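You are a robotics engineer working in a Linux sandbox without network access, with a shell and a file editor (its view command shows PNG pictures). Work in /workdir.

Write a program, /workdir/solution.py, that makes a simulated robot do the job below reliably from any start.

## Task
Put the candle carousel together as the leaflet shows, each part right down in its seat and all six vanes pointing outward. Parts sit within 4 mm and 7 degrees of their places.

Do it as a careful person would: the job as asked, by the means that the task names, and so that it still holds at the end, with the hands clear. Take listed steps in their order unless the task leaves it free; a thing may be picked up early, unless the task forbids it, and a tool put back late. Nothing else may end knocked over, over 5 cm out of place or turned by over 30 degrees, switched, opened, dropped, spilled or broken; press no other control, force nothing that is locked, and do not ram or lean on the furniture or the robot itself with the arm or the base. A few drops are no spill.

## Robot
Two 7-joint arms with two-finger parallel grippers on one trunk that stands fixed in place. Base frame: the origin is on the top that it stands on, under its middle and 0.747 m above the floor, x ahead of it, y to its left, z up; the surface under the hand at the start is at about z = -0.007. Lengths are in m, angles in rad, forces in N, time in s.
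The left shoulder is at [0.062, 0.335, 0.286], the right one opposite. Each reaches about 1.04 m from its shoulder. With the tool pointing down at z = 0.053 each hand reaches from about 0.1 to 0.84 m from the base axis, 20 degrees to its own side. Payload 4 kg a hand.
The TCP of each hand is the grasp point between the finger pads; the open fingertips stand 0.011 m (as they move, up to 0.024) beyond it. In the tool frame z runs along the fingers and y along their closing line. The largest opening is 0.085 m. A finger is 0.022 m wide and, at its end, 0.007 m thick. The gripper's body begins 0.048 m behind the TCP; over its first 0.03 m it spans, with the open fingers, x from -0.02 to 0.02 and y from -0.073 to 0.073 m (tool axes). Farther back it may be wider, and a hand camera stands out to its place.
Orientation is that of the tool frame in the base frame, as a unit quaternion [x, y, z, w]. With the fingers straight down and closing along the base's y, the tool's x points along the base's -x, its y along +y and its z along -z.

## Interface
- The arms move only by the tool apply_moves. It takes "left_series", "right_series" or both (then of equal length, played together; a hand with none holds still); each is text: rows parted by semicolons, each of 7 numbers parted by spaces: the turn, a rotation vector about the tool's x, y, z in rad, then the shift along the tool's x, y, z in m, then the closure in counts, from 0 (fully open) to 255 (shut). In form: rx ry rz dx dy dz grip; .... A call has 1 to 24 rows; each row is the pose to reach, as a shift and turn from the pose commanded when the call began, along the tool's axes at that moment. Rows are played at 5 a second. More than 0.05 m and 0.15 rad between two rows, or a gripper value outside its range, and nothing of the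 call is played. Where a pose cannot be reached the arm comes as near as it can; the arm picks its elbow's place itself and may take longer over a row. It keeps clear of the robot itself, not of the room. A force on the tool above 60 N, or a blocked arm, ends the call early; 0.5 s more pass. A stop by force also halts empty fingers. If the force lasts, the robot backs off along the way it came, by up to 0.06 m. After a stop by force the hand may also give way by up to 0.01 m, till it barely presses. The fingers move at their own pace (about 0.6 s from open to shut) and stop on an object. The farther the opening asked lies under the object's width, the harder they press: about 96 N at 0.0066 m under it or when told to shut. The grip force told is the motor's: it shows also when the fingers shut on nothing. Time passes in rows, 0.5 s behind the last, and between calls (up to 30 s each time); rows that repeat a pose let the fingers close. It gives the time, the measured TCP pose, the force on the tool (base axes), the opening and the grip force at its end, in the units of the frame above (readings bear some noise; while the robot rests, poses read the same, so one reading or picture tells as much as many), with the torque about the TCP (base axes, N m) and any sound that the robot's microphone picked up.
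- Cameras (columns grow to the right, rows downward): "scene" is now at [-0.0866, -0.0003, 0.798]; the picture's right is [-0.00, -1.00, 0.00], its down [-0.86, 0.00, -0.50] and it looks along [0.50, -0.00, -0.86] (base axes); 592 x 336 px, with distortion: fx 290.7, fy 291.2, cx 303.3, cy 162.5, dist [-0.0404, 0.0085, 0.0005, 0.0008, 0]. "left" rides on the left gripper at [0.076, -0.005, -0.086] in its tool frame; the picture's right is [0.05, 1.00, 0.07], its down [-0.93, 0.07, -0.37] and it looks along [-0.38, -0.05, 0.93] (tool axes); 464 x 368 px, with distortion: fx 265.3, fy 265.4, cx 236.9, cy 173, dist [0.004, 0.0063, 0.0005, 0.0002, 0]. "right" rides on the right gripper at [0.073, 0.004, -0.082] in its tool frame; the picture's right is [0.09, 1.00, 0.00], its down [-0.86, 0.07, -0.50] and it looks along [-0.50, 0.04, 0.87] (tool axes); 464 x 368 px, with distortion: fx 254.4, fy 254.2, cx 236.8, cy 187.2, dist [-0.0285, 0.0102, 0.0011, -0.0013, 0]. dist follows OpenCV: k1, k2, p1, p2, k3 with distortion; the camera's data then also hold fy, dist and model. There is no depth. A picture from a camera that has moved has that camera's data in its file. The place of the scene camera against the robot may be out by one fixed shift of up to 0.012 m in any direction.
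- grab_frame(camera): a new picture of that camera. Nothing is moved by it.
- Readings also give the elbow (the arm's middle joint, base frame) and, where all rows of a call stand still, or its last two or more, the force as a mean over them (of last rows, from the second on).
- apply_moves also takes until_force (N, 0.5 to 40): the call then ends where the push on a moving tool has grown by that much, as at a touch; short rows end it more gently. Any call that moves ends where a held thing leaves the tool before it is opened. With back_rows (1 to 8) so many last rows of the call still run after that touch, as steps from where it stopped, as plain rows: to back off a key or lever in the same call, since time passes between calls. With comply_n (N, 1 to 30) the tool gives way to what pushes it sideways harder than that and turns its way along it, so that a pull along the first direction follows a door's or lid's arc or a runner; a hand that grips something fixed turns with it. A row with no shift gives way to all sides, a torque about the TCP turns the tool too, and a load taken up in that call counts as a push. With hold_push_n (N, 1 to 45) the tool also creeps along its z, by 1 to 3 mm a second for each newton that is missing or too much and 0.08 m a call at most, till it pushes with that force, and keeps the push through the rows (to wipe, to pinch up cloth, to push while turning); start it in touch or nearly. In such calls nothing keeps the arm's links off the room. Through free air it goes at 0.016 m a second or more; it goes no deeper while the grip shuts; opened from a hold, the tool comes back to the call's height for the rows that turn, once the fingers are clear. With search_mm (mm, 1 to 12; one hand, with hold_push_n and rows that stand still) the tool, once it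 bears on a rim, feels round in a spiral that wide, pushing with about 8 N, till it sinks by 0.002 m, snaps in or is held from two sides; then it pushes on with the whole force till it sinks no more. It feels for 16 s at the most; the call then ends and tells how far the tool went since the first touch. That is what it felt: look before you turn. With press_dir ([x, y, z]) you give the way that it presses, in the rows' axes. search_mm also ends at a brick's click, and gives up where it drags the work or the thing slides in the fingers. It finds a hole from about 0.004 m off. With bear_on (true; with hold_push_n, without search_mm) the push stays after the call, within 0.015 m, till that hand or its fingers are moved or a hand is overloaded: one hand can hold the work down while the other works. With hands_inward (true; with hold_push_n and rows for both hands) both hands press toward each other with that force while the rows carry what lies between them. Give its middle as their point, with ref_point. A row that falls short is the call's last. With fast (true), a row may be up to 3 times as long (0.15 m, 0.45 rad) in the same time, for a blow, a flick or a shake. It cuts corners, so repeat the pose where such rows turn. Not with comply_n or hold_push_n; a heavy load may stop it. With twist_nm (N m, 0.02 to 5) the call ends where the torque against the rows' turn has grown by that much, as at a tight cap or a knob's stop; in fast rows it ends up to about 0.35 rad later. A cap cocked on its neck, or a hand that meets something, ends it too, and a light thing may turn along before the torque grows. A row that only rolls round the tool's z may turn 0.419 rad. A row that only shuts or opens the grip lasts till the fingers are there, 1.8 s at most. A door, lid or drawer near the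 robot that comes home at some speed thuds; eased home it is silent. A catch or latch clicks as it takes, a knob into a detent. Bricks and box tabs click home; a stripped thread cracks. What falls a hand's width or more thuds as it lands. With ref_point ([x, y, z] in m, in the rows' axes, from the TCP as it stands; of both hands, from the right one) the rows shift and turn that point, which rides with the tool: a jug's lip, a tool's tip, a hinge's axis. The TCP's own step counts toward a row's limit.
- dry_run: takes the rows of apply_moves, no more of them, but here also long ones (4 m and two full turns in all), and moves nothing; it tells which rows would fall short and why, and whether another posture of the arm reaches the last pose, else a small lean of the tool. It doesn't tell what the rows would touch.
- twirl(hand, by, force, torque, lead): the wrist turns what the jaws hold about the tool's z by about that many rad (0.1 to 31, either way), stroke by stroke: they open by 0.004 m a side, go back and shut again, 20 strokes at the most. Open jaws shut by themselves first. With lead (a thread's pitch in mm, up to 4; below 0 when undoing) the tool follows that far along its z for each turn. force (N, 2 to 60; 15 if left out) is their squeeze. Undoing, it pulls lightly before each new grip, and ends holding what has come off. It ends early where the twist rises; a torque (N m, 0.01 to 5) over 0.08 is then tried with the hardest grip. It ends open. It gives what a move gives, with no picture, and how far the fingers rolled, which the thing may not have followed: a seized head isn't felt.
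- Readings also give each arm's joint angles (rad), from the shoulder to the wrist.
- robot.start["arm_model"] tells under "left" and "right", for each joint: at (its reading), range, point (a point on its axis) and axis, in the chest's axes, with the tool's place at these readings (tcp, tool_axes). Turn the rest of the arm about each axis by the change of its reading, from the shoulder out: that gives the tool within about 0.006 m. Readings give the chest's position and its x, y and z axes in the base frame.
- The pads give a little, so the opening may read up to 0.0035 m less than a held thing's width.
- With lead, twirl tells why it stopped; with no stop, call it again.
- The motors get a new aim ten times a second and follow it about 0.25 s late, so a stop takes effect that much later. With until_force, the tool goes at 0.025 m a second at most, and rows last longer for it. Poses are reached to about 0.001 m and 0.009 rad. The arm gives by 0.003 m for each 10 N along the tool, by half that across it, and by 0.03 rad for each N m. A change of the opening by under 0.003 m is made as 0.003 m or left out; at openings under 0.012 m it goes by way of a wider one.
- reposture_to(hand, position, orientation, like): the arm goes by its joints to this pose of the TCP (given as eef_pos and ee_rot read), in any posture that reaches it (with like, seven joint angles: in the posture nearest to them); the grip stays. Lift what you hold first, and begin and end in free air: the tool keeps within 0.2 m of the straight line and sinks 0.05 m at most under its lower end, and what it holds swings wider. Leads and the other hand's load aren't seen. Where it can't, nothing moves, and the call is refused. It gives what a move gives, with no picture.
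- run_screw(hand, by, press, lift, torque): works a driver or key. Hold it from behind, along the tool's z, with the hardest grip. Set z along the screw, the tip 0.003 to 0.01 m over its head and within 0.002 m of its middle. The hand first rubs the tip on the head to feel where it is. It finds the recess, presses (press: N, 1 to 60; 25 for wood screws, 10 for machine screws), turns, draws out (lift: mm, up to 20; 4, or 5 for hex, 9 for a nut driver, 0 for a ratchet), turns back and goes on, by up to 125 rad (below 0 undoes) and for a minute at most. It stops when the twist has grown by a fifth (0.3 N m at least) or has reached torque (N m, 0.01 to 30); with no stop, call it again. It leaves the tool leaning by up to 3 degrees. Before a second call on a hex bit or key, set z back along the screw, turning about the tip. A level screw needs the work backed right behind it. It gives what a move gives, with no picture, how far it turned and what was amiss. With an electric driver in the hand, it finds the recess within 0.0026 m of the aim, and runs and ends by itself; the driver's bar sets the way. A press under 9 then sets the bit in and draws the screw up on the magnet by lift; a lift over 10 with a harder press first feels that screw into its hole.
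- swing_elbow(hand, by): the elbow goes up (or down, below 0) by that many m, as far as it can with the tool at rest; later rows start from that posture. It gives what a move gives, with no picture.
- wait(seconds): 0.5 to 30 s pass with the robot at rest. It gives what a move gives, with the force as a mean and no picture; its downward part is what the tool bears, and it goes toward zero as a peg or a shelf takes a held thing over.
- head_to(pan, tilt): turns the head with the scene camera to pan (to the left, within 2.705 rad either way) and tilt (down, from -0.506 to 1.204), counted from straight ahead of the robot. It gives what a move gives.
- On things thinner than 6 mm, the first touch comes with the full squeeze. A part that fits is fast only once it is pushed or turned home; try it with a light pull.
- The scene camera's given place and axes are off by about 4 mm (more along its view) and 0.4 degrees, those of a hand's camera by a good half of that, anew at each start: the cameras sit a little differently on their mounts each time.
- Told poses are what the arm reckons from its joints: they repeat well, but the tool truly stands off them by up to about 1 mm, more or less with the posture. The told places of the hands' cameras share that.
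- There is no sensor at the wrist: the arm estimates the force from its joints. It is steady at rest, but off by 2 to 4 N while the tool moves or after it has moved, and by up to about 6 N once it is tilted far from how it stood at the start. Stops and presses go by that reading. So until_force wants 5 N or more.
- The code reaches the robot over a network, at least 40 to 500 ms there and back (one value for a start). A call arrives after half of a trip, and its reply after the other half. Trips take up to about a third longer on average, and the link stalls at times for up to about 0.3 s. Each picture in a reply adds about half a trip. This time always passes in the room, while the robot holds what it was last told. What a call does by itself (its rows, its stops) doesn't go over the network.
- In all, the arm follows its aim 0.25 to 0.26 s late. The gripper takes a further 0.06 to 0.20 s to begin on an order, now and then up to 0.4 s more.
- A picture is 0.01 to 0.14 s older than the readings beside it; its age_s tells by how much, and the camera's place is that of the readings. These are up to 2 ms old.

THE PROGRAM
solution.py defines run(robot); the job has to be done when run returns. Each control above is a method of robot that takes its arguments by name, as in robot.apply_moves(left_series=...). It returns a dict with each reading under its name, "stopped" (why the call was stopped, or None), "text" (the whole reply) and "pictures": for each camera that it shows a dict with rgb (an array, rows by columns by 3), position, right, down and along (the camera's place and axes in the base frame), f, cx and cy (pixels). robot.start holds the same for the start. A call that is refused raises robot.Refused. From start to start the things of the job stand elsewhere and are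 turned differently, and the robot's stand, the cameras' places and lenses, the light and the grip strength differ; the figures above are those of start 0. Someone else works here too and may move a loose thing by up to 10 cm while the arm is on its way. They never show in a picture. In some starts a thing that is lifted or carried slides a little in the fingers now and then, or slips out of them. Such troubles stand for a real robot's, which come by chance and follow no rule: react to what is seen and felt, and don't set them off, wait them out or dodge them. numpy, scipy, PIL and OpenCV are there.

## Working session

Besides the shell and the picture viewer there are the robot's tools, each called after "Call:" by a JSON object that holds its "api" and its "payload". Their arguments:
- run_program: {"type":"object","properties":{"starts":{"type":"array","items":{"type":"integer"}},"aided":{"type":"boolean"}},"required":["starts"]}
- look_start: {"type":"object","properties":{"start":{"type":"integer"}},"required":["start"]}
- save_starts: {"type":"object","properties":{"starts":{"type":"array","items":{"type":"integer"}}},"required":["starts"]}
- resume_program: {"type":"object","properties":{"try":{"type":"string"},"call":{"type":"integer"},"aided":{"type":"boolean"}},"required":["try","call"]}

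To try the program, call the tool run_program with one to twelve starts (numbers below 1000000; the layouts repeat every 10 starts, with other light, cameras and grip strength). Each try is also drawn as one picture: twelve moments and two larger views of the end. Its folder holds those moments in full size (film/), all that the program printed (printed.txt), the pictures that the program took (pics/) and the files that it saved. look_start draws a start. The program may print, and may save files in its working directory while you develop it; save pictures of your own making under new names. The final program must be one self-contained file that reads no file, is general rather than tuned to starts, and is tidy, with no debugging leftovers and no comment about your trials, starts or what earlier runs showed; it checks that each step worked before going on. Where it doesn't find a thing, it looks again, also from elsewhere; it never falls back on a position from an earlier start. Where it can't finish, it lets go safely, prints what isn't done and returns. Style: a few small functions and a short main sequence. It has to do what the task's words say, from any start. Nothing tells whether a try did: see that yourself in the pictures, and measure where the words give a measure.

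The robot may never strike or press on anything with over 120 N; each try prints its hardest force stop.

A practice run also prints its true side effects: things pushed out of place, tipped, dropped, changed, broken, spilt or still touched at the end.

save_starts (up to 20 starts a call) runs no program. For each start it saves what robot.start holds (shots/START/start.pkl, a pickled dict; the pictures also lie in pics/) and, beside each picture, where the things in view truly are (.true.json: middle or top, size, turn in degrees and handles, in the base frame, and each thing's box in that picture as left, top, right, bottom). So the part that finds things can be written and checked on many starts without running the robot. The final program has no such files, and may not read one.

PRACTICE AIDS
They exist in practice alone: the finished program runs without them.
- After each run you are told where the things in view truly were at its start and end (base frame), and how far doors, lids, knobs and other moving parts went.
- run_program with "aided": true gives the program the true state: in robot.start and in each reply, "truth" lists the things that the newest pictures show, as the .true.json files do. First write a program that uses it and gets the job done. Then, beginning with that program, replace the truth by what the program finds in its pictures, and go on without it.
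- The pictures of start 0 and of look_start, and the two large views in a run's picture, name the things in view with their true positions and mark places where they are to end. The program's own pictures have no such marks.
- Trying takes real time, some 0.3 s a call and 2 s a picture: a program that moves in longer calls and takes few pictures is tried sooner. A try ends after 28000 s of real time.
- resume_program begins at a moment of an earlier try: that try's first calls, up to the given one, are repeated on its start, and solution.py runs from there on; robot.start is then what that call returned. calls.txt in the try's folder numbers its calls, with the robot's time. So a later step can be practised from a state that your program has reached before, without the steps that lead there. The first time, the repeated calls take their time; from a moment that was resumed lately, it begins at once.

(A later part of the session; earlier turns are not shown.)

```bash
cd /workdir && grep -v '^\s*$' runs/020_start114/printed.txt | head -30
```

```text
RESULT start tilt 0 [-0.9  0.8 31.8] off [-1.9 -0.6] [0.448, -0.05, 0.013] 154.0
RESULT (1, 6, 2.5, np.float64(105.9)) tilt 1 [ 0.2  0.2 32.7] off [ 0.9 -0.7] [0.446, -0.05, 0.013] 153.0
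RESULT (1, 6, 2.5, np.float64(105.8)) tilt 1 [-0.   1.1 31.9] off [0.5 0.2] [0.446, -0.05, 0.013] 153.0
RESULT (1, 6, 2.5, np.float64(105.6)) tilt 1 [-0.6  0.8 31.9] off [-0.4 -0.2] [0.446, -0.05, 0.013] 153.0
RESULT start tilt 1 [-0.6  0.8 31.9] off [-0.4 -0.2] [0.446, -0.05, 0.013] 153.0
RESULT (1, 6, 3.5, np.float64(119.0)) tilt 0 [-0.2  0.3 31.3] off [-3.7 -0.4] [0.446, -0.05, 0.013] 153.0
RESULT (1, 6, 3.5, np.float64(119.4)) tilt 0 [-0.3  0.6 32.2] off [-3.7 -0.4] [0.446, -0.05, 0.013] 153.0
RESULT (1, 6, 3.5, np.float64(119.2)) tilt 0 [-0.7  0.3 32.4] off [-3.7 -0.4] [0.446, -0.05, 0.013] 153.0
RESULT start tilt 0 [-0.7  0.3 32.4] off [-3.7 -0.4] [0.446, -0.05, 0.013] 153.0
RESULT (1, 6, 4.5, np.float64(118.9)) tilt 0 [-0.2  0.4 32.9] off [-4.6 -0.8] [0.446, -0.05, 0.013] 153.0
RESULT (1, 6, 4.5, np.float64(119.2)) tilt 0 [-0.4  0.3 31.7] off [-5.   0.1] [0.446, -0.05, 0.013] 153.0
RESULT (1, 6, 4.5, np.float64(119.0)) tilt 0 [-0.8  0.7 32.7] off [-5.   0.1] [0.446, -0.05, 0.013] 153.0
RESULT start tilt 0 [-0.8  0.7 32.7] off [-5.   0.1] [0.446, -0.05, 0.013] 153.0
RESULT (40, 7, 2.5, np.float64(118.9)) tilt 1 [-1.4  0.7 31.6] off [-4.1  0.5] [0.446, -0.05, 0.013] 153.0
RESULT (40, 7, 2.5, np.float64(119.1)) tilt 1 [-1.9  0.5 31.5] off [-4.6 -0.8] [0.446, -0.05, 0.013] 153.0
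RESULT (40, 7, 2.5, np.float64(118.9)) tilt 2 [-2.   0.7 32.4] off [-4.1  0.5] [0.446, -0.05, 0.013] 153.0
RESULT start tilt 2 [-2.   0.7 32.4] off [-4.1  0.5] [0.446, -0.05, 0.013] 153.0
RESULT (40, 7, 3.5, np.float64(119.0)) tilt 3 [-2.9  0.6 32.3] off [-5.   0.1] [0.446, -0.05, 0.013] 153.0
RESULT (40, 7, 3.5, np.float64(118.8)) tilt 3 [-3.   0.6 31.9] off [-4.6 -0.8] [0.446, -0.05, 0.013] 153.0
RESULT (40, 7, 3.5, np.float64(118.8)) tilt 4 [-3.4  0.2 32. ] off [-5.5 -1.2] [0.446, -0.05, 0.013] 153.0
RESULT start tilt 4 [-3.4  0.2 32. ] off [-5.5 -1.2] [0.446, -0.05, 0.013] 153.0
RESULT (40, 7, 4.5, np.float64(118.8)) tilt 4 [-3.4  1.  31.6] off [-5.9 -0.3] [0.446, -0.05, 0.013] 153.0
RESULT (40, 7, 4.5, np.float64(118.9)) tilt 5 [-4.3  0.8 31.7] off [-6.3  0.6] [0.446, -0.05, 0.013] 153.0
RESULT (40, 7, 4.5, np.float64(118.5)) tilt 6 [-4.8  0.9 31.8] off [-6.3  0.6] [0.446, -0.05, 0.013] 153.0
```

```bash
cd /workdir && awk '/^== /{t=$3+0; on=(t>=986 && t<1517)} on' runs/017_start114/printed.txt | grep -v '^\s*$' | sed -E 's/ +/ /g; s/ e \[[^]]*\] \[[^]]*\]//' | cut -c1-170 | grep -v "gap 8[45].*\] \(swing \)\?$" | grep -v "found leaf\|found rack\|in hand vane q" | head -130
```

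```text
== vane 986.9
 plan [40 40]
 plan [13.9 5. ]
 p150 approach vane q 0.66 0.64 [-0.4 0.2 0. ] [-0.5 0.4 -0. ]
 mv t=1026 [ 836. -208. 57.] F [1.0, 1.4, 0.7] gap 27.9 [0.2 1. 0. 1.3 0.1 0.1 1.3] 
 p151 approach vane q 0.69 0.62 [ 0.3 -0. -0.1] [ 0.3 -0.3 -0.2]
 mv t=1029 [ 862. -208. 26.] F [0.3, 1.2, 0.9] gap 27.9 [0.2 1.1 0. 1.2 0.1 0.1 1.3] {'until_force': 6} 
 mv t=1031 [ 862. -207. 27.] F [3.0, 0.0, 2.7] gap 11.9 [0.2 1.1 0. 1.2 0.1 0.1 1.3] 
 gap 0.0119 0.0123 Hold(point=(16, 0, 5.6), width=12.4, reach=3.6, slack=8, yaw=0, roll=np.float64(67.5))
 p152 gripped vane q 0.00 0.00 [-0.2 -0.2 -0.1] [-0. -0.1 -0.5]
 mv t=1033 [ 862. -207. 51.] F [1.1, 0.8, -0.8] gap 11.6 [0.2 1.1 0. 1.2 0.1 0.1 1.3] 
 mv t=1034 [ 861. -207. 203.] F [0.7, 0.6, 0.4] gap 0.0 [ 0.1 0.9 -0. 1.1 0.1 0.4 1.4] stopped in row 5 (right hand): the held thing left the tool; the commanded pose is 
 mv TEXT ["right joints allow a turn about the tool's z of: [5.236, -2.269]", 'heard: thud', 'stopped in row 5 (right hand): the held thing left the tool; the commanded p
vane: it slipped out of the fingers
== vane 1034.4
 mv t=1036 [ 861. -208. 303.] F [-1.1, 1.1, 1.9] gap 0.0 [ 0.1 0.8 -0. 1. 0.1 0.7 1.4] 
 p159 carrier base q 0.49 0.49 [ 0.5 1.3 -1.4] [0. 0. 0.3]
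found vane [ 893. -190. 8.][0.7 0.69]27 [ 636. -160. 6.][0.71 0.66]155
 plan [40 40]
 plan [ 5. 13.9]
 p167 approach vane q 0.68 0.65 [-0.6 0. 0.1] [-0.7 0.5 -0.2]
 mv t=1108 [ 853. -199. 57.] F [1.3, 0.5, -0.2] gap 28.6 [0.4 1.1 0.2 1.2 0.5 0.3 0.5] 
 p168 approach vane q 0.73 0.71 [ 0.2 -0.1 -0.1] [ 0.4 -0.2 0. ]
 mv t=1111 [ 880. -205. 25.] F [0.9, 0.0, 1.3] gap 28.6 [0.3 1.2 0.2 1.1 0.5 0.3 0.6] {'until_force': 6} 
 mv t=1113 [ 880. -205. 26.] F [2.0, 2.3, 1.5] gap 11.6 [0.3 1.2 0.2 1.1 0.5 0.3 0.6] 
 gap 0.0116 0.0123 Hold(point=(16, 0, 5.6), width=12.4, reach=3.6, slack=8, yaw=0, roll=np.float64(67.5))
 p169 gripped vane q 0.00 0.00 [ 0.2 -0.2 -0. ] [ 0. -0. -0.]
 mv t=1115 [ 880. -205. 51.] F [-1.1, -0.2, -1.2] gap 11.6 [0.3 1.1 0.1 1.1 0.5 0.3 0.6] 
 mv t=1117 [ 879. -205. 253.] F [1.4, 3.2, -0.3] gap 11.6 [ 0.2 0.9 -0.1 0.9 0.5 0.7 0.8] 
REFUSED 2 [[ 0.99 0.29 0. 2.08 -1.55 0.3 -2.84]]
REFUSED 1 [[ 0.62 0.56 0. 1.44 -0.51 0.57 -1.07]]
 mv t=1121 [742. -4. 293.] F [-0.1, -2.3, -0.8] gap 11.6 [ 0.4 0.7 -0. 1.1 -0. 0.8 -0.1] swing 
 mv t=1125 [572. 134. 273.] F [-0.3, -2.1, -1.9] gap 11.6 [ 0.6 0.6 0. 1.4 -0.5 0.6 -1.1] swing 
REFUSED 1 [[ 0.99 0.29 0. 2.08 -1.55 0.3 -2.84]]
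 mv t=1130 [412. 195. 293.] F [1.2, -0.8, -3.6] gap 11.6 [ 0.8 0.4 0. 1.7 -0.9 0.5 -2.1] swing 
REFUSED 0 [[ 0.99 0.29 0. 2.08 -1.55 0.3 -2.84]]
 mv t=1133 [284. 175. 253.] F [-1.9, -1.4, -0.3] gap 11.6 [ 1. 0.3 -0. 2.1 -1.6 0.3 -2.8] 
 mv t=1137 [284. 176. 64.] F [-3.7, -1.5, 1.2] gap 11.6 [ 1.2 0.8 0.3 2.2 -2.5 0.8 -1.8] 
 mv t=1139 [284. 176. 29.] F [-3.3, -1.5, -0.2] gap 11.6 [ 1.2 0.9 0.3 2.2 -2.6 0.9 -1.8] {'until_force': 7} 
 mv t=1141 [285. 176. 29.] F [-3.3, -0.8, -0.1] gap 20.4 [ 1.2 0.9 0.2 2.2 -2.6 0.9 -1.8] 
 mv t=1142 [281. 154. 49.] F [-2.0, -0.7, -2.0] gap 20.4 [ 1.2 0.8 0.3 2.3 -2.5 0.9 -1.8] 
 mv t=1145 [280. 154. 242.] F [1.0, -2.1, -3.1] gap 20.4 [ 0.8 0.3 -0.2 2.1 -1.7 0.3 -2.6] 
vane: it had to be laid down anew
== vane 1146.5
 p176 carrier base q 0.52 0.52 [-0.4 -0.2 -0.2] [ 0. 0. -0.2]
found vane [ 636. -160. 7.][0.71 0.67]155 [271. 194. 8.][0.68 0.69]27
 plan [40. 3.7]
 p177 approach vane q 0.79 0.68 [-1.3 -1.1 0.3] [-0.5 -0.5 -0.1]
 mv t=1200 [282. 218. 64.] F [1.1, 2.2, 2.4] gap 25.5 [ 1.3 1.2 -0. 0.6 0.2 1.7 1.8] 
 p178 approach vane q 0.74 0.64 [ 0.2 -0. 0.2] [ 0.2 0.4 -0. ]
 mv t=1202 [283. 203. 33.] F [0.0, 2.8, 1.7] gap 25.5 [ 1.3 1.2 -0. 0.7 0.2 1.6 1.8] {'until_force': 6} 
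 mv t=1204 [283. 203. 33.] F [-0.8, 0.5, 1.4] gap 9.5 [ 1.3 1.2 -0. 0.7 0.2 1.6 1.8] 
 gap 0.0095 0.0095 Hold(point=(13, 0, 5.6), width=9.6, reach=3.6, slack=8, yaw=0, roll=0)
 p179 gripped vane q 0.00 0.00 [-0.3 0.4 0.1] [-0.1 0.1 0.3]
 mv t=1206 [282. 203. 57.] F [0.6, 1.3, -0.5] gap 9.5 [ 1.3 1.2 -0. 0.7 0.2 1.6 1.8] 
 mv t=1208 [276. 180. 259.] F [-0.9, 3.0, 0.4] gap 9.5 [ 1.3 1. -0. 0.5 0.3 2. 1.9] 
 mv t=1211 [453. -72. 280.] F [-2.0, 1.0, -1.1] gap 9.5 [ 0.6 0.4 -0. 1.4 0. 1.3 1.3] swing 
 p180 carrier base q 0.51 0.51 [ 0.1 -0.5 0.6] [ 0. -0. -0.2]
 mv t=1214 [453. -72. 263.] F [2.0, -0.1, 2.0] gap 9.5 [0.8 0.5 0. 1.4 0.3 1.4 1. ] swing 
 mv t=1215 [453. -73. 244.] F [1.0, 0.7, 2.0] gap 9.5 [0.8 0.5 0. 1.4 0.3 1.4 1. ] 
 p181 carrier hub q 0.61 0.61 [ 0.1 -0.5 0.7] [ 0.2 -0.3 0.3]
 mv t=1218 [453. -73. 221.] F [0.5, -0.9, 1.0] gap 9.5 [0.8 0.5 0. 1.5 0.3 1.3 1. ] {'until_force': 7} 
 p182 carrier hub q 0.65 0.65 [0.2 0.1 0.3] [-0.1 0.1 0. ]
 mv t=1220 [453. -73. 221.] F [0.5, -1.0, 1.1] gap 9.5 [0.8 0.5 0. 1.5 0.3 1.3 1. ] {'until_force': 7} 
 mv t=1222 [454. -72. 200.] F [-0.8, 1.5, 2.9] gap 9.5 [0.8 0.6 0. 1.5 0.3 1.2 1. ] {'until_force': 7} stopped in row 1 (right hand): the force on the tool changed by as 
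 PUSH vane 0 [0.7 0.7 0.4]
 mv t=1223 [454. -72. 200.] F [-0.7, 1.5, 1.9] gap 18.4 [0.8 0.6 0. 1.5 0.3 1.2 1. ] 
 mv t=1224 [453. -74. 230.] F [-1.0, -0.6, 0.3] gap 18.4 [0.8 0.5 0. 1.5 0.3 1.3 1. ] 
 mv t=1226 [453. -74. 248.] F [1.3, 0.5, -0.5] gap 18.4 [ 0.8 0.5 -0. 1.4 0.3 1.4 1. ] 
 p183 seated vane q 0.49 0.48 [ 0.4 1.6 -0.3] [ 2. -0.3 0.5]
== vane 1229.0
 plan [40]
 plan [15.]
 p191 approach vane q 0.61 0.72 [-0.5 -0.4 0.3] [-0.4 0.5 0.1]
 mv t=1270 [ 631. -175. 67.] F [-2.2, -1.4, 0.8] gap 23.5 [-0.1 0.9 -0.1 1.4 -0.7 0.9 -1. ] 
 p192 approach vane q 0.67 0.60 [ 0.3 -0.2 0.6] [ 0.3 -0.5 0. ]
 mv t=1272 [ 634. -176. 31.] F [-2.1, 0.1, 0.0] gap 23.5 [-0.1 1. -0.1 1.4 -0.8 0.9 -0.9] {'until_force': 6} 
 mv t=1274 [ 634. -176. 31.] F [-2.0, 0.1, 0.1] gap 7.5 [-0.1 1. -0.1 1.4 -0.8 0.9 -0.9] 
 gap 0.0075 0.0076 Hold(point=(0, 0, -7), width=7.7, reach=5, slack=8, yaw=-90, roll=180)
 p193 gripped vane q 0.00 0.00 [ 0.5 -0.1 -0.2] [-0.3 0.1 -0.2]
 mv t=1276 [ 634. -176. 56.] F [-2.0, -0.4, -2.1] gap 7.5 [-0.1 0.9 -0.1 1.4 -0.7 0.9 -1. ] 
 mv t=1278 [ 634. -175. 259.] F [-0.3, -0.3, -1.3] gap 7.5 [-0. 0.7 0. 1.2 -0.6 1.3 -1.3] 
 mv t=1285 [244. 190. 251.] F [0.7, 3.2, -2.3] gap 7.5 [ 1.8 0.8 -0. 1.5 1.2 1.5 -2.4] swing 
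 mv t=1289 [243. 190. 58.] F [0.3, 1.8, 0.2] gap 7.5 [ 1.8 1.2 0. 1.5 1.2 1.4 -2.7] 
 mv t=1291 [243. 190. 24.] F [1.1, 0.4, -0.3] gap 7.5 [ 1.8 1.3 0. 1.4 1.2 1.3 -2.7] {'until_force': 7} 
 mv t=1293 [243. 190. 24.] F [1.1, 0.3, -0.4] gap 15.6 [ 1.8 1.3 0. 1.4 1.2 1.3 -2.7] 
 mv t=1294 [244. 190. 54.] F [-0.6, 0.4, -2.7] gap 15.6 [ 1.8 1.2 -0. 1.5 1.2 1.4 -2.7] 
 mv t=1296 [244. 189. 252.] F [-1.2, 1.9, -1.2] gap 15.6 [ 1.8 0.8 -0. 1.5 1.2 1.5 -2.4] 
vane: it had to be laid down anew
== vane 1297.8
 p200 carrier base q 0.07 0.07 [ 0.2 0.8 -0.3] [-0. 0. 0.8]
found base [368. 28. -7.][0.41 0.16]0
found vane [266. 187. -2.][0.42 0.51]86
 plan [40]
 plan [3.7]
 p208 approach vane q 0.73 0.51 [-0.3 -0.9 0.5] [-0.6 -0.1 0.6]
 mv t=1375 [261. 167. 78.] F [-1.2, 0.6, 1.3] gap 27.5 [ 1.2 0.9 -0. 1.3 0.1 1.2 0. ] 
 p209 approach vane q 0.72 0.65 [0.4 0.2 0.5] [ 0.9 -0.1 0.1]
 mv t=1379 [265. 166. 22.] F [-1.1, 1.0, 0.9] gap 27.5 [ 1.2 0.9 -0. 1.3 0.1 1. 0. ] {'until_force': 6} 
 mv t=1380 [265. 166. 23.] F [-0.2, 0.3, 1.5] gap 11.6 [ 1.2 0.9 -0. 1.3 0.1 1. 0. ] 
 gap 0.0116 0.0112 Hold(point=(24, 0, 5.6), width=11.3, reach=3.6, slack=8, yaw=0, roll=90)
 p210 gripped vane q 0.00 0.00 [0.1 0.6 0.2] [0.1 0.2 0.6]
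 mv t=1382 [266. 166. 48.] F [0.0, 0.0, -2.6] gap 11.6 [ 1.2 0.9 -0. 1.3 0.1 1.1 0. ] 
 mv t=1384 [265. 165. 251.] F [-0.4, 0.9, -0.9] gap 11.6 [ 1.2 0.7 -0. 1. 0.1 1.6 0.1] 
 mv t=1392 [ 479. -185. 251.] F [-2.5, -0.3, -1.3] gap 11.6 [ 0.1 0.9 0. 1. -0.4 2. -2.2] swing 
 mv t=1396 [ 478. -185. 59.] F [-1.2, -0.4, -0.2] gap 11.6 [ 0.1 1.1 0. 1.1 -0.4 1.7 -2. ] 
 mv t=1398 [ 479. -185. 24.] F [-3.7, -2.5, -0.9] gap 11.6 [ 0.1 1.2 0. 1.1 -0.4 1.6 -2. ] {'until_force': 7} 
 mv t=1399 [ 479. -185. 25.] F [-2.9, -2.6, 0.5] gap 20.4 [ 0.1 1.2 0. 1.1 -0.4 1.6 -2. ] 
 mv t=1401 [ 498. -197. 45.] F [-2.4, -0.9, -2.5] gap 20.4 [ 0. 1.2 0. 1. -0.4 1.7 -2. ] 
 mv t=1402 [ 498. -197. 244.] F [-3.1, -0.3, -0.6] gap 20.4 [ 0. 0.9 0. 0.9 -0.5 2. -2.2] 
vane: it had to be laid down anew
== vane 1404.1
 p217 carrier base q 0.33 0.18 [-5.6 4.1 -0.7] [-0. 0. 5.9]
found vane [ 458. -197. 7.][0.68 0.65]27
 plan [3.6]
 p218 approach vane q 0.80 0.63 [-0.3 -1.5 0.2] [ 0.6 -0.8 0.1]
 mv t=1459 [ 442. -175. 63.] F [0.2, 1.6, 0.2] gap 25.2 [ 1.1 0.6 0.6 2.2 0.3 0.2 -3. ] 
 p219 approach vane q 0.76 0.71 [ 0.1 -0.1 0.5] [-0.3 0.3 -0.1]
 mv t=1462 [ 455. -181. 31.] F [-0.4, 0.3, 0.3] gap 25.2 [ 1. 0.7 0.6 2.2 0.1 0.1 -2.8] {'until_force': 6} 
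 mv t=1463 [ 455. -181. 31.] F [-0.4, 0.4, 0.3] gap 9.5 [ 1. 0.7 0.6 2.2 0.1 0.1 -2.8] 
 gap 0.0095 0.0095 Hold(point=(13, 0, 5.6), width=9.6, reach=3.6, slack=8, yaw=0, roll=0)
 p220 gripped vane q 0.00 0.00 [0. 0.4 0. ] [ 0.1 -0.1 0.3]
 mv t=1466 [ 454. -181. 55.] F [0.3, 2.1, 0.2] gap 9.5 [ 1.1 0.7 0.6 2.2 0.1 0.2 -2.8] 
 mv t=1468 [ 454. -181. 259.] F [1.6, -0.4, -2.0] gap 9.5 [ 1.4 0.3 0.9 1.9 0.2 0.8 -2.7] 
 mv t=1471 [369. 58. 266.] F [2.5, 1.1, 0.0] gap 9.5 [ 0.9 0.5 0. 1.4 -0. 1.3 -2.7] swing 
 p221 carrier base q 0.21 0.21 [-0.4 -1.4 0.4] [ 0. 0. -0.5]
vane: the base is not where it was seen
== vane 1471.0
 mv t=1473 [369. 58. 326.] F [-2.1, 1.7, 1.2] gap 9.5 [ 0.9 0.4 0. 1.2 -0. 1.5 -2.7] 
 mv t=1482 [ 408. -480. 372.] F [-0.7, 3.2, 1.1] gap 9.5 [-0.4 -0.1 0. 1.8 0. 1. 0.1] swing 
```

View /workdir/runs/017_start114/film.png

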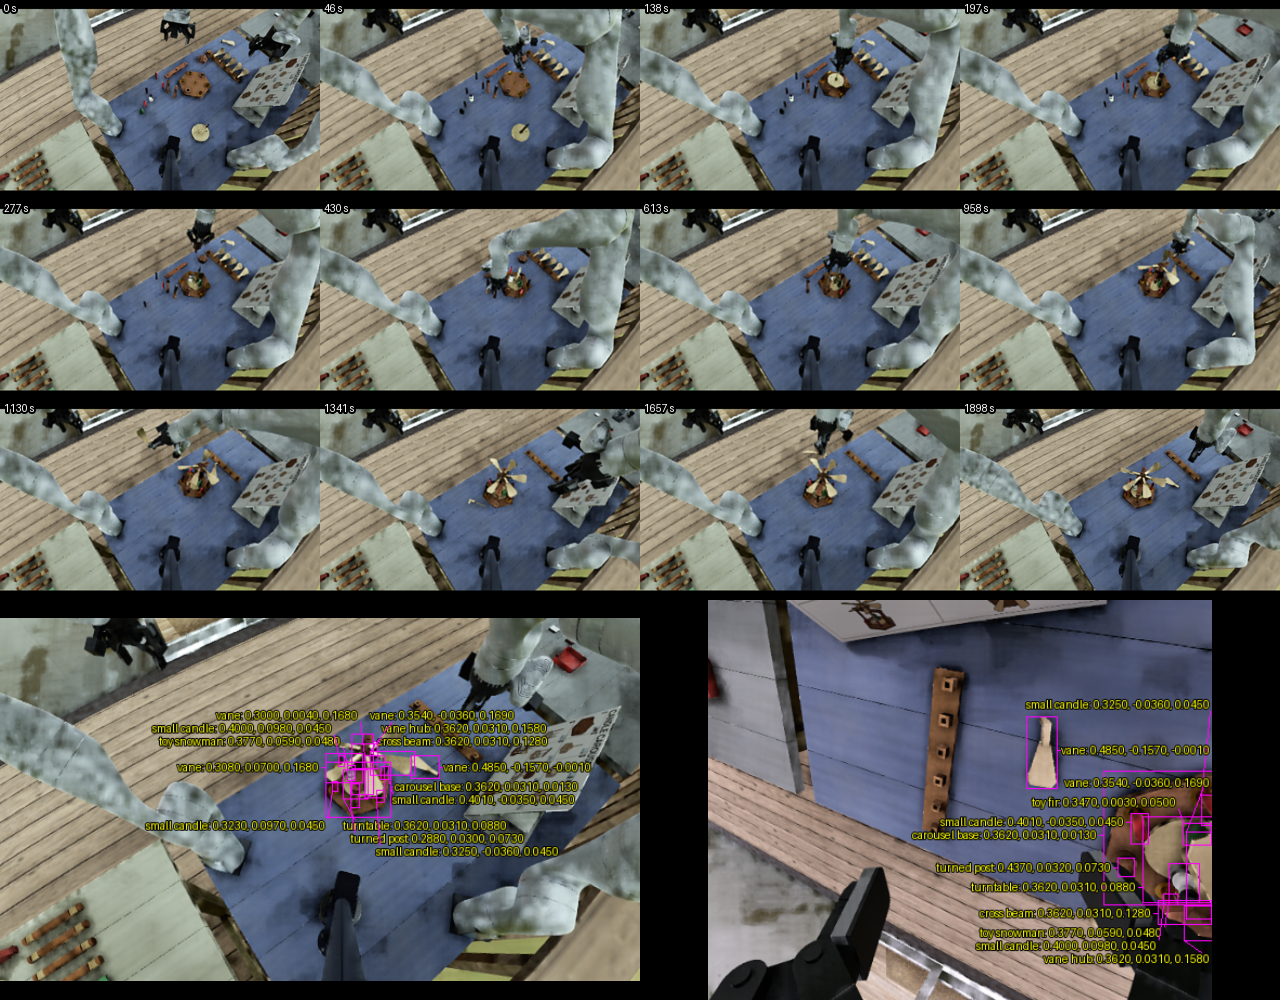

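```bash
cd /workdir && python build.py && wc -l src/*.py && cat src/10_geom.py src/20_models.py src/30_vision.py
```

```text
1232 lines
  200 src/10_geom.py
  102 src/20_models.py
  166 src/30_vision.py
  123 src/40_search.py
  128 src/50_arm.py
   91 src/60_plan.py
  379 src/70_job.py
 1189 total
"""Assembles the candle carousel with the right hand, guided by that hand's camera.

Every part has a solid model. Parts are found by colour and shape, measured by fitting the
model's outline to the pictures, and seated by a guarded push whose depth is checked.
"""
import collections
import contextlib
import functools
import itertools

import cv2
import numpy as np
from scipy import ndimage
from scipy.spatial import ConvexHull
from scipy.spatial.transform import Rotation

MM = 0.001
UP = np.array([0.0, 0.0, 1.0])


class Trouble(Exception):
    """A step did not work."""


def check(ok, complaint):
    if not ok:
        raise Trouble(complaint)


# ---------------------------------------------------------------- geometry

def unit(v):
    return v / (np.linalg.norm(v, axis=-1, keepdims=True) + 1e-12)


def pose(at=(0, 0, 0), turn=(0, 0, 0)):
    T = np.eye(4)
    T[:3, :3], T[:3, 3] = cv2.Rodrigues(np.array(turn, float))[0], at
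    return T


def yawed(angle, at=(0, 0, 0)):
    return pose(at, (0, 0, angle))


def placings(places, turns):
    """A stack of poses: every turn about the vertical at every place."""
    poses = np.repeat([yawed(a) for a in turns], len(places), 0)
    poses[:, :3, 3] = np.tile(places, (len(turns), 1))
    return poses


def inv(T):
    return np.linalg.inv(T)


def moved(T, points):
    """Points as carried by one pose, or by each of a stack of poses."""
    if T.ndim == 3:
        return points @ T[:, :3, :3].transpose(0, 2, 1) + T[:, None, :3, 3]
    return points @ T[:3, :3].T + T[:3, 3]


def raised(T, height):
    return pose(UP * height) @ T


def apart(one, other):
    """Roughly how far two poses differ, with a radian counting as 0.1 m."""
    return abs((one - other) * [0.1, 0.1, 0.1, 1]).max()


def turn_of(T):
    return Rotation.from_matrix(T[:3, :3]).as_rotvec()


def yaw_of(T):
    return np.arctan2(T[1, 0], T[0, 0])


def aligning(a, b):
    """The shortest turn that takes direction a to direction b."""
    axis = np.cross(a, b) + [1e-9, 0, 0]
    return pose(turn=axis / np.linalg.norm(axis) * np.arctan2(np.linalg.norm(axis), np.dot(a, b)))


def around(count):
    return np.arange(count) * 2 * np.pi / count


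def ring(radius, z, x=0.0, y=0.0, sides=24, phase=0.0):
    a = around(sides) + phase
    return np.c_[x + radius * np.cos(a), y + radius * np.sin(a), np.full(sides, z)]


def lathe(*profile, **where):
    """Corners of a convex body of revolution, from (z, radius) pairs."""
    return np.vstack([ring(r, z, **where) for z, r in profile])


def box(xs, ys, zs):
    return np.array(list(itertools.product(xs, ys, zs)), float)


class Shape:
    """A union of convex solids with hole rims drawn on it; given in mm, kept in m."""

    def __init__(self, solids, rims=(), lower_rims=()):
        self.solids = [np.asarray(s) * MM for s in solids]
        self.corners = np.vstack(self.solids)
        hulls = [ConvexHull(s) for s in self.solids]
        planes = [np.unique(h.equations.round(7), axis=0) for h in hulls]
        self.planes = np.vstack(planes)
        self.firsts = np.cumsum([0] + [len(p) for p in planes[:-1]])
        edges = [(*np.delete(h.points[h.simplices[i]], k, 0), h.equations[i, :3], h.equations[j, :3])
                 for h in hulls for (i, k), j in np.ndenumerate(h.neighbors)
                 if i < j and h.equations[i, :3] @ h.equations[j, :3] < 0.9999]
        for loops, face in ((rims, UP), (lower_rims, -UP)):
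            edges += [(a * MM, b * MM, face, face) for r in loops for a, b in zip(r, np.roll(r, 1, 0))]
        marks = []
        for a, b, one, other in edges:
            count = max(1, round(np.linalg.norm(b - a) / (1.5 * MM)))
            marks += [(a + (b - a) * (k + 0.5) / count, unit(b - a), one, other) for k in range(count)]
        self.marks, self.along, self.one, self.other = np.array(marks).transpose(1, 0, 2)
        bend = (self.one * self.other).sum(1)
        self.sharp = (bend < 0.5) | (bend > 0.99999)

    @functools.lru_cache(None)
    def cloud(self, near, far):
        """Points spread over the layer between two distances from the surface."""
        points = np.random.default_rng(0).uniform(self.corners.min(0) - far, self.corners.max(0) + far, (8000, 3))
        distance = self.distance(points)
        return points[(near < distance) & (distance < far)][:600]

    @functools.lru_cache(None)
    def skin(self, spacing):
        """Points all over the surface."""
        points = []
        for a, b, c in (solid[face] for solid in self.solids for face in ConvexHull(solid).simplices):
            n = 1 + int(np.linalg.norm([b - a, c - b, a - c], axis=1).max() / spacing)
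            points += [a + (i * (b - a) + j * (c - a)) / n for i in range(n + 1) for j in range(n + 1 - i)]
        apart = np.unique(np.round(np.array(points) / spacing), axis=0, return_index=True)[1]
        return np.vstack([self.corners, np.array(points)[apart]])

    def distance(self, points):
        """A lower bound of each point's distance from the shape, negative inside."""
        d = points @ self.planes[:, :3].T + self.planes[:, 3]
        return np.maximum.reduceat(d, self.firsts, axis=1).min(1)

    def hides(self, points, eye):
        """Whether the shape lies between each point and the eye."""
        at_point = points @ self.planes[:, :3].T + self.planes[:, 3] + 0.1 * MM
        slope = self.planes[:, :3] @ eye + self.planes[:, 3] - at_point + 1e-12
        cut = -at_point / slope
        enter = np.maximum.reduceat(np.where(slope < 0, cut, 0), self.firsts, axis=1)
        leave = np.minimum.reduceat(np.where(slope > 0, cut, 1), self.firsts, axis=1)
        return (np.maximum(enter, 0) < np.minimum(leave, 1)).any(1)

    def outline(self, eye):
        """Indices of the marks that show as edges from the eye."""
        sight = eye - self.marks
        one, other = (self.one * sight).sum(1) > 0, (self.other * sight).sum(1) > 0
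        picked = np.flatnonzero((one != other) | (one & self.sharp))
        return picked[~self.hides(self.marks[picked], eye)]


class Body:
    """A shape of some size at a pose in the base frame."""

    def __init__(self, shape, T, size=1.0, name=""):
        self.shape, self.T, self.size, self.name = shape, T, size, name

    @property
    def at(self):
        return self.T[:3, 3]

    @property
    def top(self):
        return self.world(self.shape.corners)[:, 2].max()

    @property
    def middle(self):
        return self.world(self.shape.cloud(-1, 0).mean(0))

    def posed(self, T):
        return Body(self.shape, T, self.size, self.name)

    def local(self, points):
        return (points - self.at) @ self.T[:3, :3] / self.size

    def world(self, points):
        return moved(self.T, points * self.size)

    def distance(self, points):
        return self.shape.distance(self.local(points)) * self.size

    def hides(self, points, eye):
        return self.shape.hides(self.local(points), self.local(eye))


# ---------------------------------------------------------------- the parts (mm)

SOCKETS = [(74.8, 0), (-74.8, 0)]
CUPS = [(38.39 * a, 66.49 * b) for a in (1, -1) for b in (1, -1)]
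PEGS = [(31.55, 0), (-31.55, 0)]
SLOTS = (np.arange(6) - 2.5) * 53.74


def turned(*pieces):
    return [lathe(*profile) for profile in pieces]


def base_shape():
    solids = [lathe((0, 103.56), (16.1, 103.56), sides=6), lathe((14, 9.6), (19.8, 9.6)),
              lathe((14, 3), (40, 3), (41, 2), sides=12)]
    solids += [lathe((14, 14.57), (30.6, 14.57), x=x, y=y) for x, y in SOCKETS]
    solids += [lathe((14, r), (z, r), x=x, y=y) for x, y in CUPS for z, r in ((31.4, 9.75), (19.1, 16.4))]
    return Shape(solids, [ring(10.42, 30.6, *s) for s in SOCKETS] + [ring(6.9, 31.4, *c) for c in CUPS])


def hub_shape():
    hole = ring(4.15 * 2 ** 0.5, 24.8, x=19.18, sides=4, phase=np.pi / 4)
    return Shape([lathe((0, 32.1), (24.8, 32.1), sides=6, phase=np.pi / 6)],
                 [ring(4.08, 24.8, sides=16)] + [moved(yawed(a), hole) for a in around(6)])


def vane_shape():
    blade = np.vstack([box([x], (-w, w), (-1.2, 1.2)) for x, w in ((27.9, 8.5), (88.2, 22.1), (99.7, 16.2))])
    return Shape([box((-4.8, 30.5), (-4.8, 4.8), (0, 11.3)), box((-3.85, 3.85), (-3.85, 3.85), (-14.7, 2)),
                  moved(pose((0, 0, 5.65), (0.436, 0, 0)), blade)])


PEG_SOLIDS = [lathe((7.5, 2.9), (15.8, 2.9), (17.2, 1.9), x=x, sides=12) for x, _ in PEGS]
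SHAPES = {
    "base": base_shape(), "hub": hub_shape(), "vane": vane_shape(), "pegs": Shape(PEG_SOLIDS),
    "turntable": Shape([lathe((0, 48.1), (7.6, 48.1), sides=48)] + PEG_SOLIDS
                       + turned([(6, 7.7), (28.2, 7.7), (33.2, 5.75)], [(28, 5.75), (135, 5.75)],
                                [(133, 3.85), (150.3, 3.85), (152.3, 2.6)])),
    "fir": Shape(turned([(0, 12.4), (13.1, 12.4)], [(12.1, 13.8), (25.8, 7)], [(25.3, 10.9), (39.4, 4.6)],
                        [(38.9, 9.1), (60.1, 0.3)])),
    "snowman": Shape(turned([(0, 12.7), (12.6, 12.7)],
                            [(12.1, 4.1), (15.7, 8.9), (20.7, 11.7), (26.8, 11.7), (31.8, 8.9), (35.4, 4.1)],
                            [(34.3, 4.1), (38.4, 7.7), (41.9, 8.4), (47.5, 6.4)],
                            [(47, 9.3), (48.5, 9.3)], [(47.5, 5.9), (57.3, 5.9)])),
    "candle": Shape(turned([(0, 5.8), (1, 6.4), (62, 6.4), (65, 4), (66.5, 0.5)])),
    "post": Shape(turned([(0, 9), (0.5, 9.45), (23.5, 9.45), (28, 6.7)], [(27.8, 6.7), (32, 9.3), (37.5, 6.7)],
                         [(37, 6.7), (60, 8.3), (87, 7.9), (99.8, 6.2)], [(99.3, 6.2), (105, 8.9), (113.6, 8.9)],
                         [(113, 3.7), (127, 3.7), (128.4, 2.6)])),
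    "beam": Shape([box((-90.2, 90.2), (-12.5, 12.5), (0, 11.1))],
                  [ring(6.3, 11.1)] + [ring(4.12, 11.1, *s, sides=16) for s in SOCKETS]),
    "rack": Shape([box((-15.1, 32.6), (-153.6, 153.6), (0, 7.2))]
                  + [box((-8.6, 8.6), (y - 8.6, y + 8.6), (5, 22.2)) for y in SLOTS]),
    "leaflet": Shape([np.vstack([box((-12, 0), (-210, 210), [0]), box((-160, -148), (-210, 210), [255])])]),
}

# Colour, number, rotational symmetry, the least score of a match, and the directions that can point down at rest.
Kind = collections.namedtuple("Kind", "colour count symmetry least downs")
KINDS = {
    "robot": Kind("white", 0, 1, 0, []),
    "base": Kind("wood", 1, 2, 0.15, [-UP]),
    "leaflet": Kind("white", 1, 1, 0.08, [-UP]),
    "turntable": Kind("pale", 1, 36, 0.25, [-UP, (0.95, 0, 0.3)]),
    "vane": Kind("pale", 6, 1, 0.22, [(0.05, 0, -1), (0.2, 0.41, -0.89), (0.08, -0.42, 0.9), (-0.16, 0.98, -0.07)]),
    "rack": Kind("wood", 1, 1, 0.15, [-UP]),
    "beam": Kind("wood", 1, 2, 0.25, [-UP, (0, 1, 0)]),
    "hub": Kind("wood", 1, 6, 0.25, [-UP, (1, 0, 0)]),
    "candle": Kind("red", 4, 36, 0.12, [-UP, (1, 0, 0)]),
    "post": Kind("wood", 2, 36, 0.18, [-UP, (1, 0, 0.01)]),
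    "fir": Kind("green", 1, 36, 0.05, [-UP, (0.98, 0, 0.17)]),
    "snowman": Kind("white", 1, 36, 0.18, [-UP, (1, 0, 0.06)]),
}


def fingertip(gap):
    """How far the fingertips stand beyond the TCP at this opening."""
    return (24 - 13 * (gap / 0.085) ** 2) * MM


def way_out(T):
    """The direction along the pads in which a hand at this pose leaves: up, or back if it is rolled over."""
    side, along = T[:3, 1], T[:3, 2]
    return unit(UP - side * side[2] - along * side[2] ** 2)


@functools.lru_cache(None)
def hand_shape(gap_mm, camera=False):
    g, tip = gap_mm / 2, fingertip(gap_mm * MM) / MM
    joint = np.array([62 + g / 6, -64 - g / 2])
    finger = [np.vstack([box((-11.5, 11.5), (g, g + 7), (tip - 39, tip)), box((-8, 8), [g + 14], (tip - 39, tip - 5))]),
              np.vstack([box((-19.5, 19.5), (g, g + 15), (tip - 37, tip - 48)), box((-20, 20), (4, 21), [-85])]),
              np.vstack([box((-8, 8), (g + 10, g + 32), [tip - 43]), box((-8, 8), [joint[0] + 4], joint[1] + [-7, 7])])]
    palm = np.vstack([box((-15, 15), (-24, 24), [-48]), box((-16, 16), (-43, 43), (-75, -100))])
    return Shape([s * [1, side, 1] for s in finger for side in (1, -1)]
                 + [palm, lathe((-97, 40), (-330, 50), sides=12), box((-60, -25), (-20, 20), (-82, -122))]
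                 + [box((35, 75), (-12, 12), (-100, -170)), box((60, 108), (-25, 25), (-72, -115))] * camera)


def fixtures():
    """The robot's own trunk and arm bases."""
    trunk = Shape([lathe((0, 56), (120, 56)), box((-60, 90), (-38, 38), (90, 190)), box((-120, 15), (-35, 35), (190, 700))])
    stand = Shape([lathe((0, 52), (340, 52))])
    return [Body(trunk, pose(), name="robot")] + [Body(stand, pose((0.06, y, 0)), name="robot") for y in (0.33, -0.33)]
# ---------------------------------------------------------------- measuring by outlines

FAINT = 0.04


def camera_pose(picture):
    axes = np.array([picture["right"], picture["down"], picture["along"]]).T
    return pose(picture["position"], Rotation.from_matrix(axes).as_rotvec())


class View:
    """A picture of the hand's camera. `mount` corrects the camera's stated pose."""

    def __init__(self, picture, mount, hand):
        self.rgb, self.stated, self.mount, self.hand = picture["rgb"], camera_pose(picture), mount, hand
        self.focal = np.array([picture["f"], picture.get("fy", picture["f"])])
        self.centre = np.array([picture["cx"], picture["cy"]])
        self.dist = picture.get("dist", np.zeros(5))
        mix = np.float32([[0.3, 0.5, 0.2], [0.6, 0, -0.6], [0.35, -0.7, 0.35]])
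        fine = cv2.resize(np.float32(self.rgb) @ mix.T, None, fx=2, fy=2, interpolation=cv2.INTER_CUBIC)
        fine = cv2.GaussianBlur(fine, (0, 0), 1.0)
        gx, gy = (cv2.Sobel(fine, -1, *d, scale=0.25) for d in ((1, 0), (0, 1)))
        light = cv2.GaussianBlur(fine[..., 0], (0, 0), 10) + 40
        self.slopes = np.dstack([(a * b).sum(2) / light ** 2 for a, b in ((gx, gx), (gx, gy), (gy, gy))])

    @property
    def T(self):
        return self.stated @ self.mount

    @property
    def eye(self):
        return self.T[:3, 3]

    def project(self, points):
        q = moved(inv(self.T), points)
        x, y = (np.clip(q[..., k] / np.maximum(q[..., 2], 1e-4), -1.6, 1.6) for k in (0, 1))
        k1, k2, p1, p2 = self.dist[:4]
        r = x * x + y * y
        gain = 1 + k1 * r + k2 * r * r + 2 * (p1 * y + p2 * x)
        return np.stack([x * gain + p2 * r, y * gain + p1 * r], -1) * self.focal + self.centre

    def shows(self, points, others=()):
        """Which points lie in the picture with nothing in front of them."""
        uv = self.project(points)
        seen = ((uv > 3) & (uv < np.array(self.rgb.shape[1::-1]) - 4)).all(1)
        for body in (self.hand, *others):
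            bounds = self.project(body.world(body.shape.corners))
            near = seen & ((uv > bounds.min(0)) & (uv < bounds.max(0))).all(1)
            if near.any():
                seen[near] = ~body.hides(points[near], self.eye)
        return seen

    def cover(self, body, grow):
        """The pixels that a body takes up, with a border."""
        mask = np.zeros(self.rgb.shape[:2], np.uint8)
        for corners in map(body.world, body.shape.solids):
            if ((corners - self.eye) @ self.T[:3, 2]).min() > 0:
                cv2.fillConvexPoly(mask, cv2.convexHull(np.int32(self.project(corners).round())), 1)
        return cv2.dilate(mask, None, iterations=grow) > 0

    def outline(self, body, others=()):
        """A body's visible edge points, their normals in the picture and the pixels per metre."""
        index = body.shape.outline(body.local(self.eye))
        index = index[self.shows(body.world(body.shape.marks[index]), [b for b in others if b is not body])]
        points = body.world(body.shape.marks[index])
        gain = (self.project(points[:, None] + 1e-5 * np.eye(3)) - self.project(points)[:, None]) / 1e-5
        along = np.einsum("nk,nkj->nj", body.shape.along[index] @ body.T[:3, :3].T, gain)
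        return points, unit(along[:, ::-1] * [1, -1]), gain

    def contrast(self, uv, normal):
        """Strength of the edges across `normal` (n, 2) at the pixels `uv` (n, m, 2)."""
        xx, xy, yy = cv2.remap(self.slopes, np.float32(uv * 2 + 0.5), None, cv2.INTER_LINEAR).transpose(2, 0, 1)
        a, b = np.float32(normal.T[:, :, None])
        across = np.maximum(a * a * xx + 2 * a * b * xy + b * b * yy, 0)
        return np.maximum(np.sqrt(across) - np.sqrt(np.maximum(xx + yy - across, 0)), 0)

    def edginess(self, uv, normal):
        """For m placings `uv` (m, n, 2) of n outline points, how surely each lies on an edge (n, m)."""
        square = self.contrast(uv.swapaxes(0, 1), normal) ** 2
        return square / (square + FAINT ** 2)

    def nearest_edges(self, uv, normal, reach):
        """Distance in pixels from each point to the best edge along its normal, and its weight."""
        steps = np.arange(-reach - 0.5, reach + 0.6, 0.5)
        s = self.contrast(uv[:, None] + steps[:, None] * normal[:, None], normal)
        peaks = (s[:, 1:-1] > s[:, :-2]) & (s[:, 1:-1] >= s[:, 2:])
        best = (peaks * s[:, 1:-1] * np.exp(-2 * (steps[1:-1] / reach) ** 2)).argmax(1)
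        before, top, after = (s[np.arange(len(s)), best + k] for k in range(3))
        shift = 0.25 * (after - before) / np.maximum(2 * top - before - after, 1e-6)
        return steps[best + 1] + np.clip(shift, -0.5, 0.5), peaks.any(1) * top ** 2 / (top ** 2 + FAINT ** 2)


def fit(body, views, play, others=(), axes=None, reaches=(6, 4, 3, 2, 2), calibrate=False):
    """Moves the body until its outline lies on the edges in the views; gives the share that does.

    `play` tells how far it may be off: three shifts (mm) and three turns (degrees) in the frame
    `axes`. With `calibrate`, its size and the camera's mount are fitted as well.
    """
    axes = pose(body.at) if axes is None else axes
    spread = 1e-8 + np.r_[np.multiply(play[:3], MM), np.radians(play[3:]),
                          calibrate * np.array([0.05] + [3 * MM] * 3 + [0.006] * 3),
                          [0.3 * MM * (len(views) > 1)] * (3 * len(views))]
    state = np.zeros(len(spread))
    for reach in reaches:
        matrix, pull, support = np.diag(spread ** -2), -state / spread ** 2, [[0]]
        for k, view in enumerate(views):
            points, normal, gain = view.outline(body, others)
            if len(points) < 8:
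                continue
            wobble = slice(13 + 3 * k, 16 + 3 * k)
            miss, weight = view.nearest_edges(view.project(points + state[wobble]), normal, reach)
            weight = weight / (1 + (miss / (0.4 * reach)) ** 2) ** 2
            g = np.einsum("nkj,nj->nk", gain, normal)
            J = np.zeros((len(miss), len(spread)))
            J[:, :3], J[:, 3:6] = g @ axes[:3, :3], np.cross(points - axes[:3, 3], g) @ axes[:3, :3]
            J[:, 6], J[:, wobble] = ((points - body.at) * g).sum(1), g
            J[:, 7:10], J[:, 10:13] = -g @ view.T[:3, :3], np.cross(g, points - view.eye) @ view.T[:3, :3]
            matrix, pull = matrix + J.T @ (J * weight[:, None]), pull + J.T @ (weight * miss)
            support.append(weight)
        step = np.linalg.solve(matrix, pull)
        state += step
        body.T = axes @ pose(step[:3], step[3:6]) @ inv(axes) @ body.T
        if calibrate:
            body.size *= 1 + step[6]
            views[0].mount[:] = views[0].mount @ pose(step[7:10], step[10:13])
    return np.concatenate(support).mean()


def planar(axes, steps):
    """Motions in the plane of `axes`, from rows of two shifts (mm) and a turn (degrees)."""
    motions = np.tile(np.eye(4), (len(steps), 1, 1))
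    motions[:, :3, :3] = Rotation.from_rotvec(np.radians(steps) * UP).as_matrix()
    motions[:, :2, 3] = steps[:, :2] * MM
    return axes @ motions @ inv(axes)


def nudged(body, view, others):
    """The body at the best of all poses nearby on the same level."""
    points, normal, _ = (a[::1 + len(a) // 150] for a in view.outline(body, others))
    if not len(points):
        return body
    motions = planar(pose(body.at), box(range(-10, 11), range(-10, 11), range(-12, 13)))
    return body.posed(motions[view.edginess(view.project(moved(motions, points)), normal).sum(0).argmax()] @ body.T)


def track(part, first, view):
    """The pose of a held part that stood as `part` in the view `first` and may have slid between the pads."""
    points, normal, _ = (a[::1 + len(a) // 200] for a in first.outline(part))
    carry, side = view.hand.T @ inv(first.hand.T), view.hand.T[:3, 1]
    if len(points) < 20:
        return carry @ part.T
    miss, weight = first.nearest_edges(first.project(points), normal, 3)
    axes, down = view.hand.T @ pose(UP * 0.012), -way_out(view.hand.T)
    axes[:3, :3] = np.c_[np.cross(down, side), down, side]

    def scores(steps):
        uv = view.project(moved(planar(axes, steps) @ carry, points)) + miss[:, None] * normal
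        return weight @ view.edginess(uv, normal) / (weight @ weight + 1) - abs(steps) @ [0.01, 0.003, 0.01]

    slide = np.zeros(3)
    for steps in (box(range(-8, 9), range(-8, 19), range(-20, 21)), box(*[np.linspace(-1, 1, 11)] * 3)):
        slide = slide + steps[scores(slide + steps).argmax()]
    if scores(slide[None])[0] < scores(box((-0.4, 0, 0.4), (-0.4, 0, 0.4), [0])).max() + 0.03:
        slide = np.zeros(3)
    dev_track(part, slide, scores(np.array([0 * slide, slide])))  # dev
    return planar(axes, slide[None])[0] @ carry @ part.T
```

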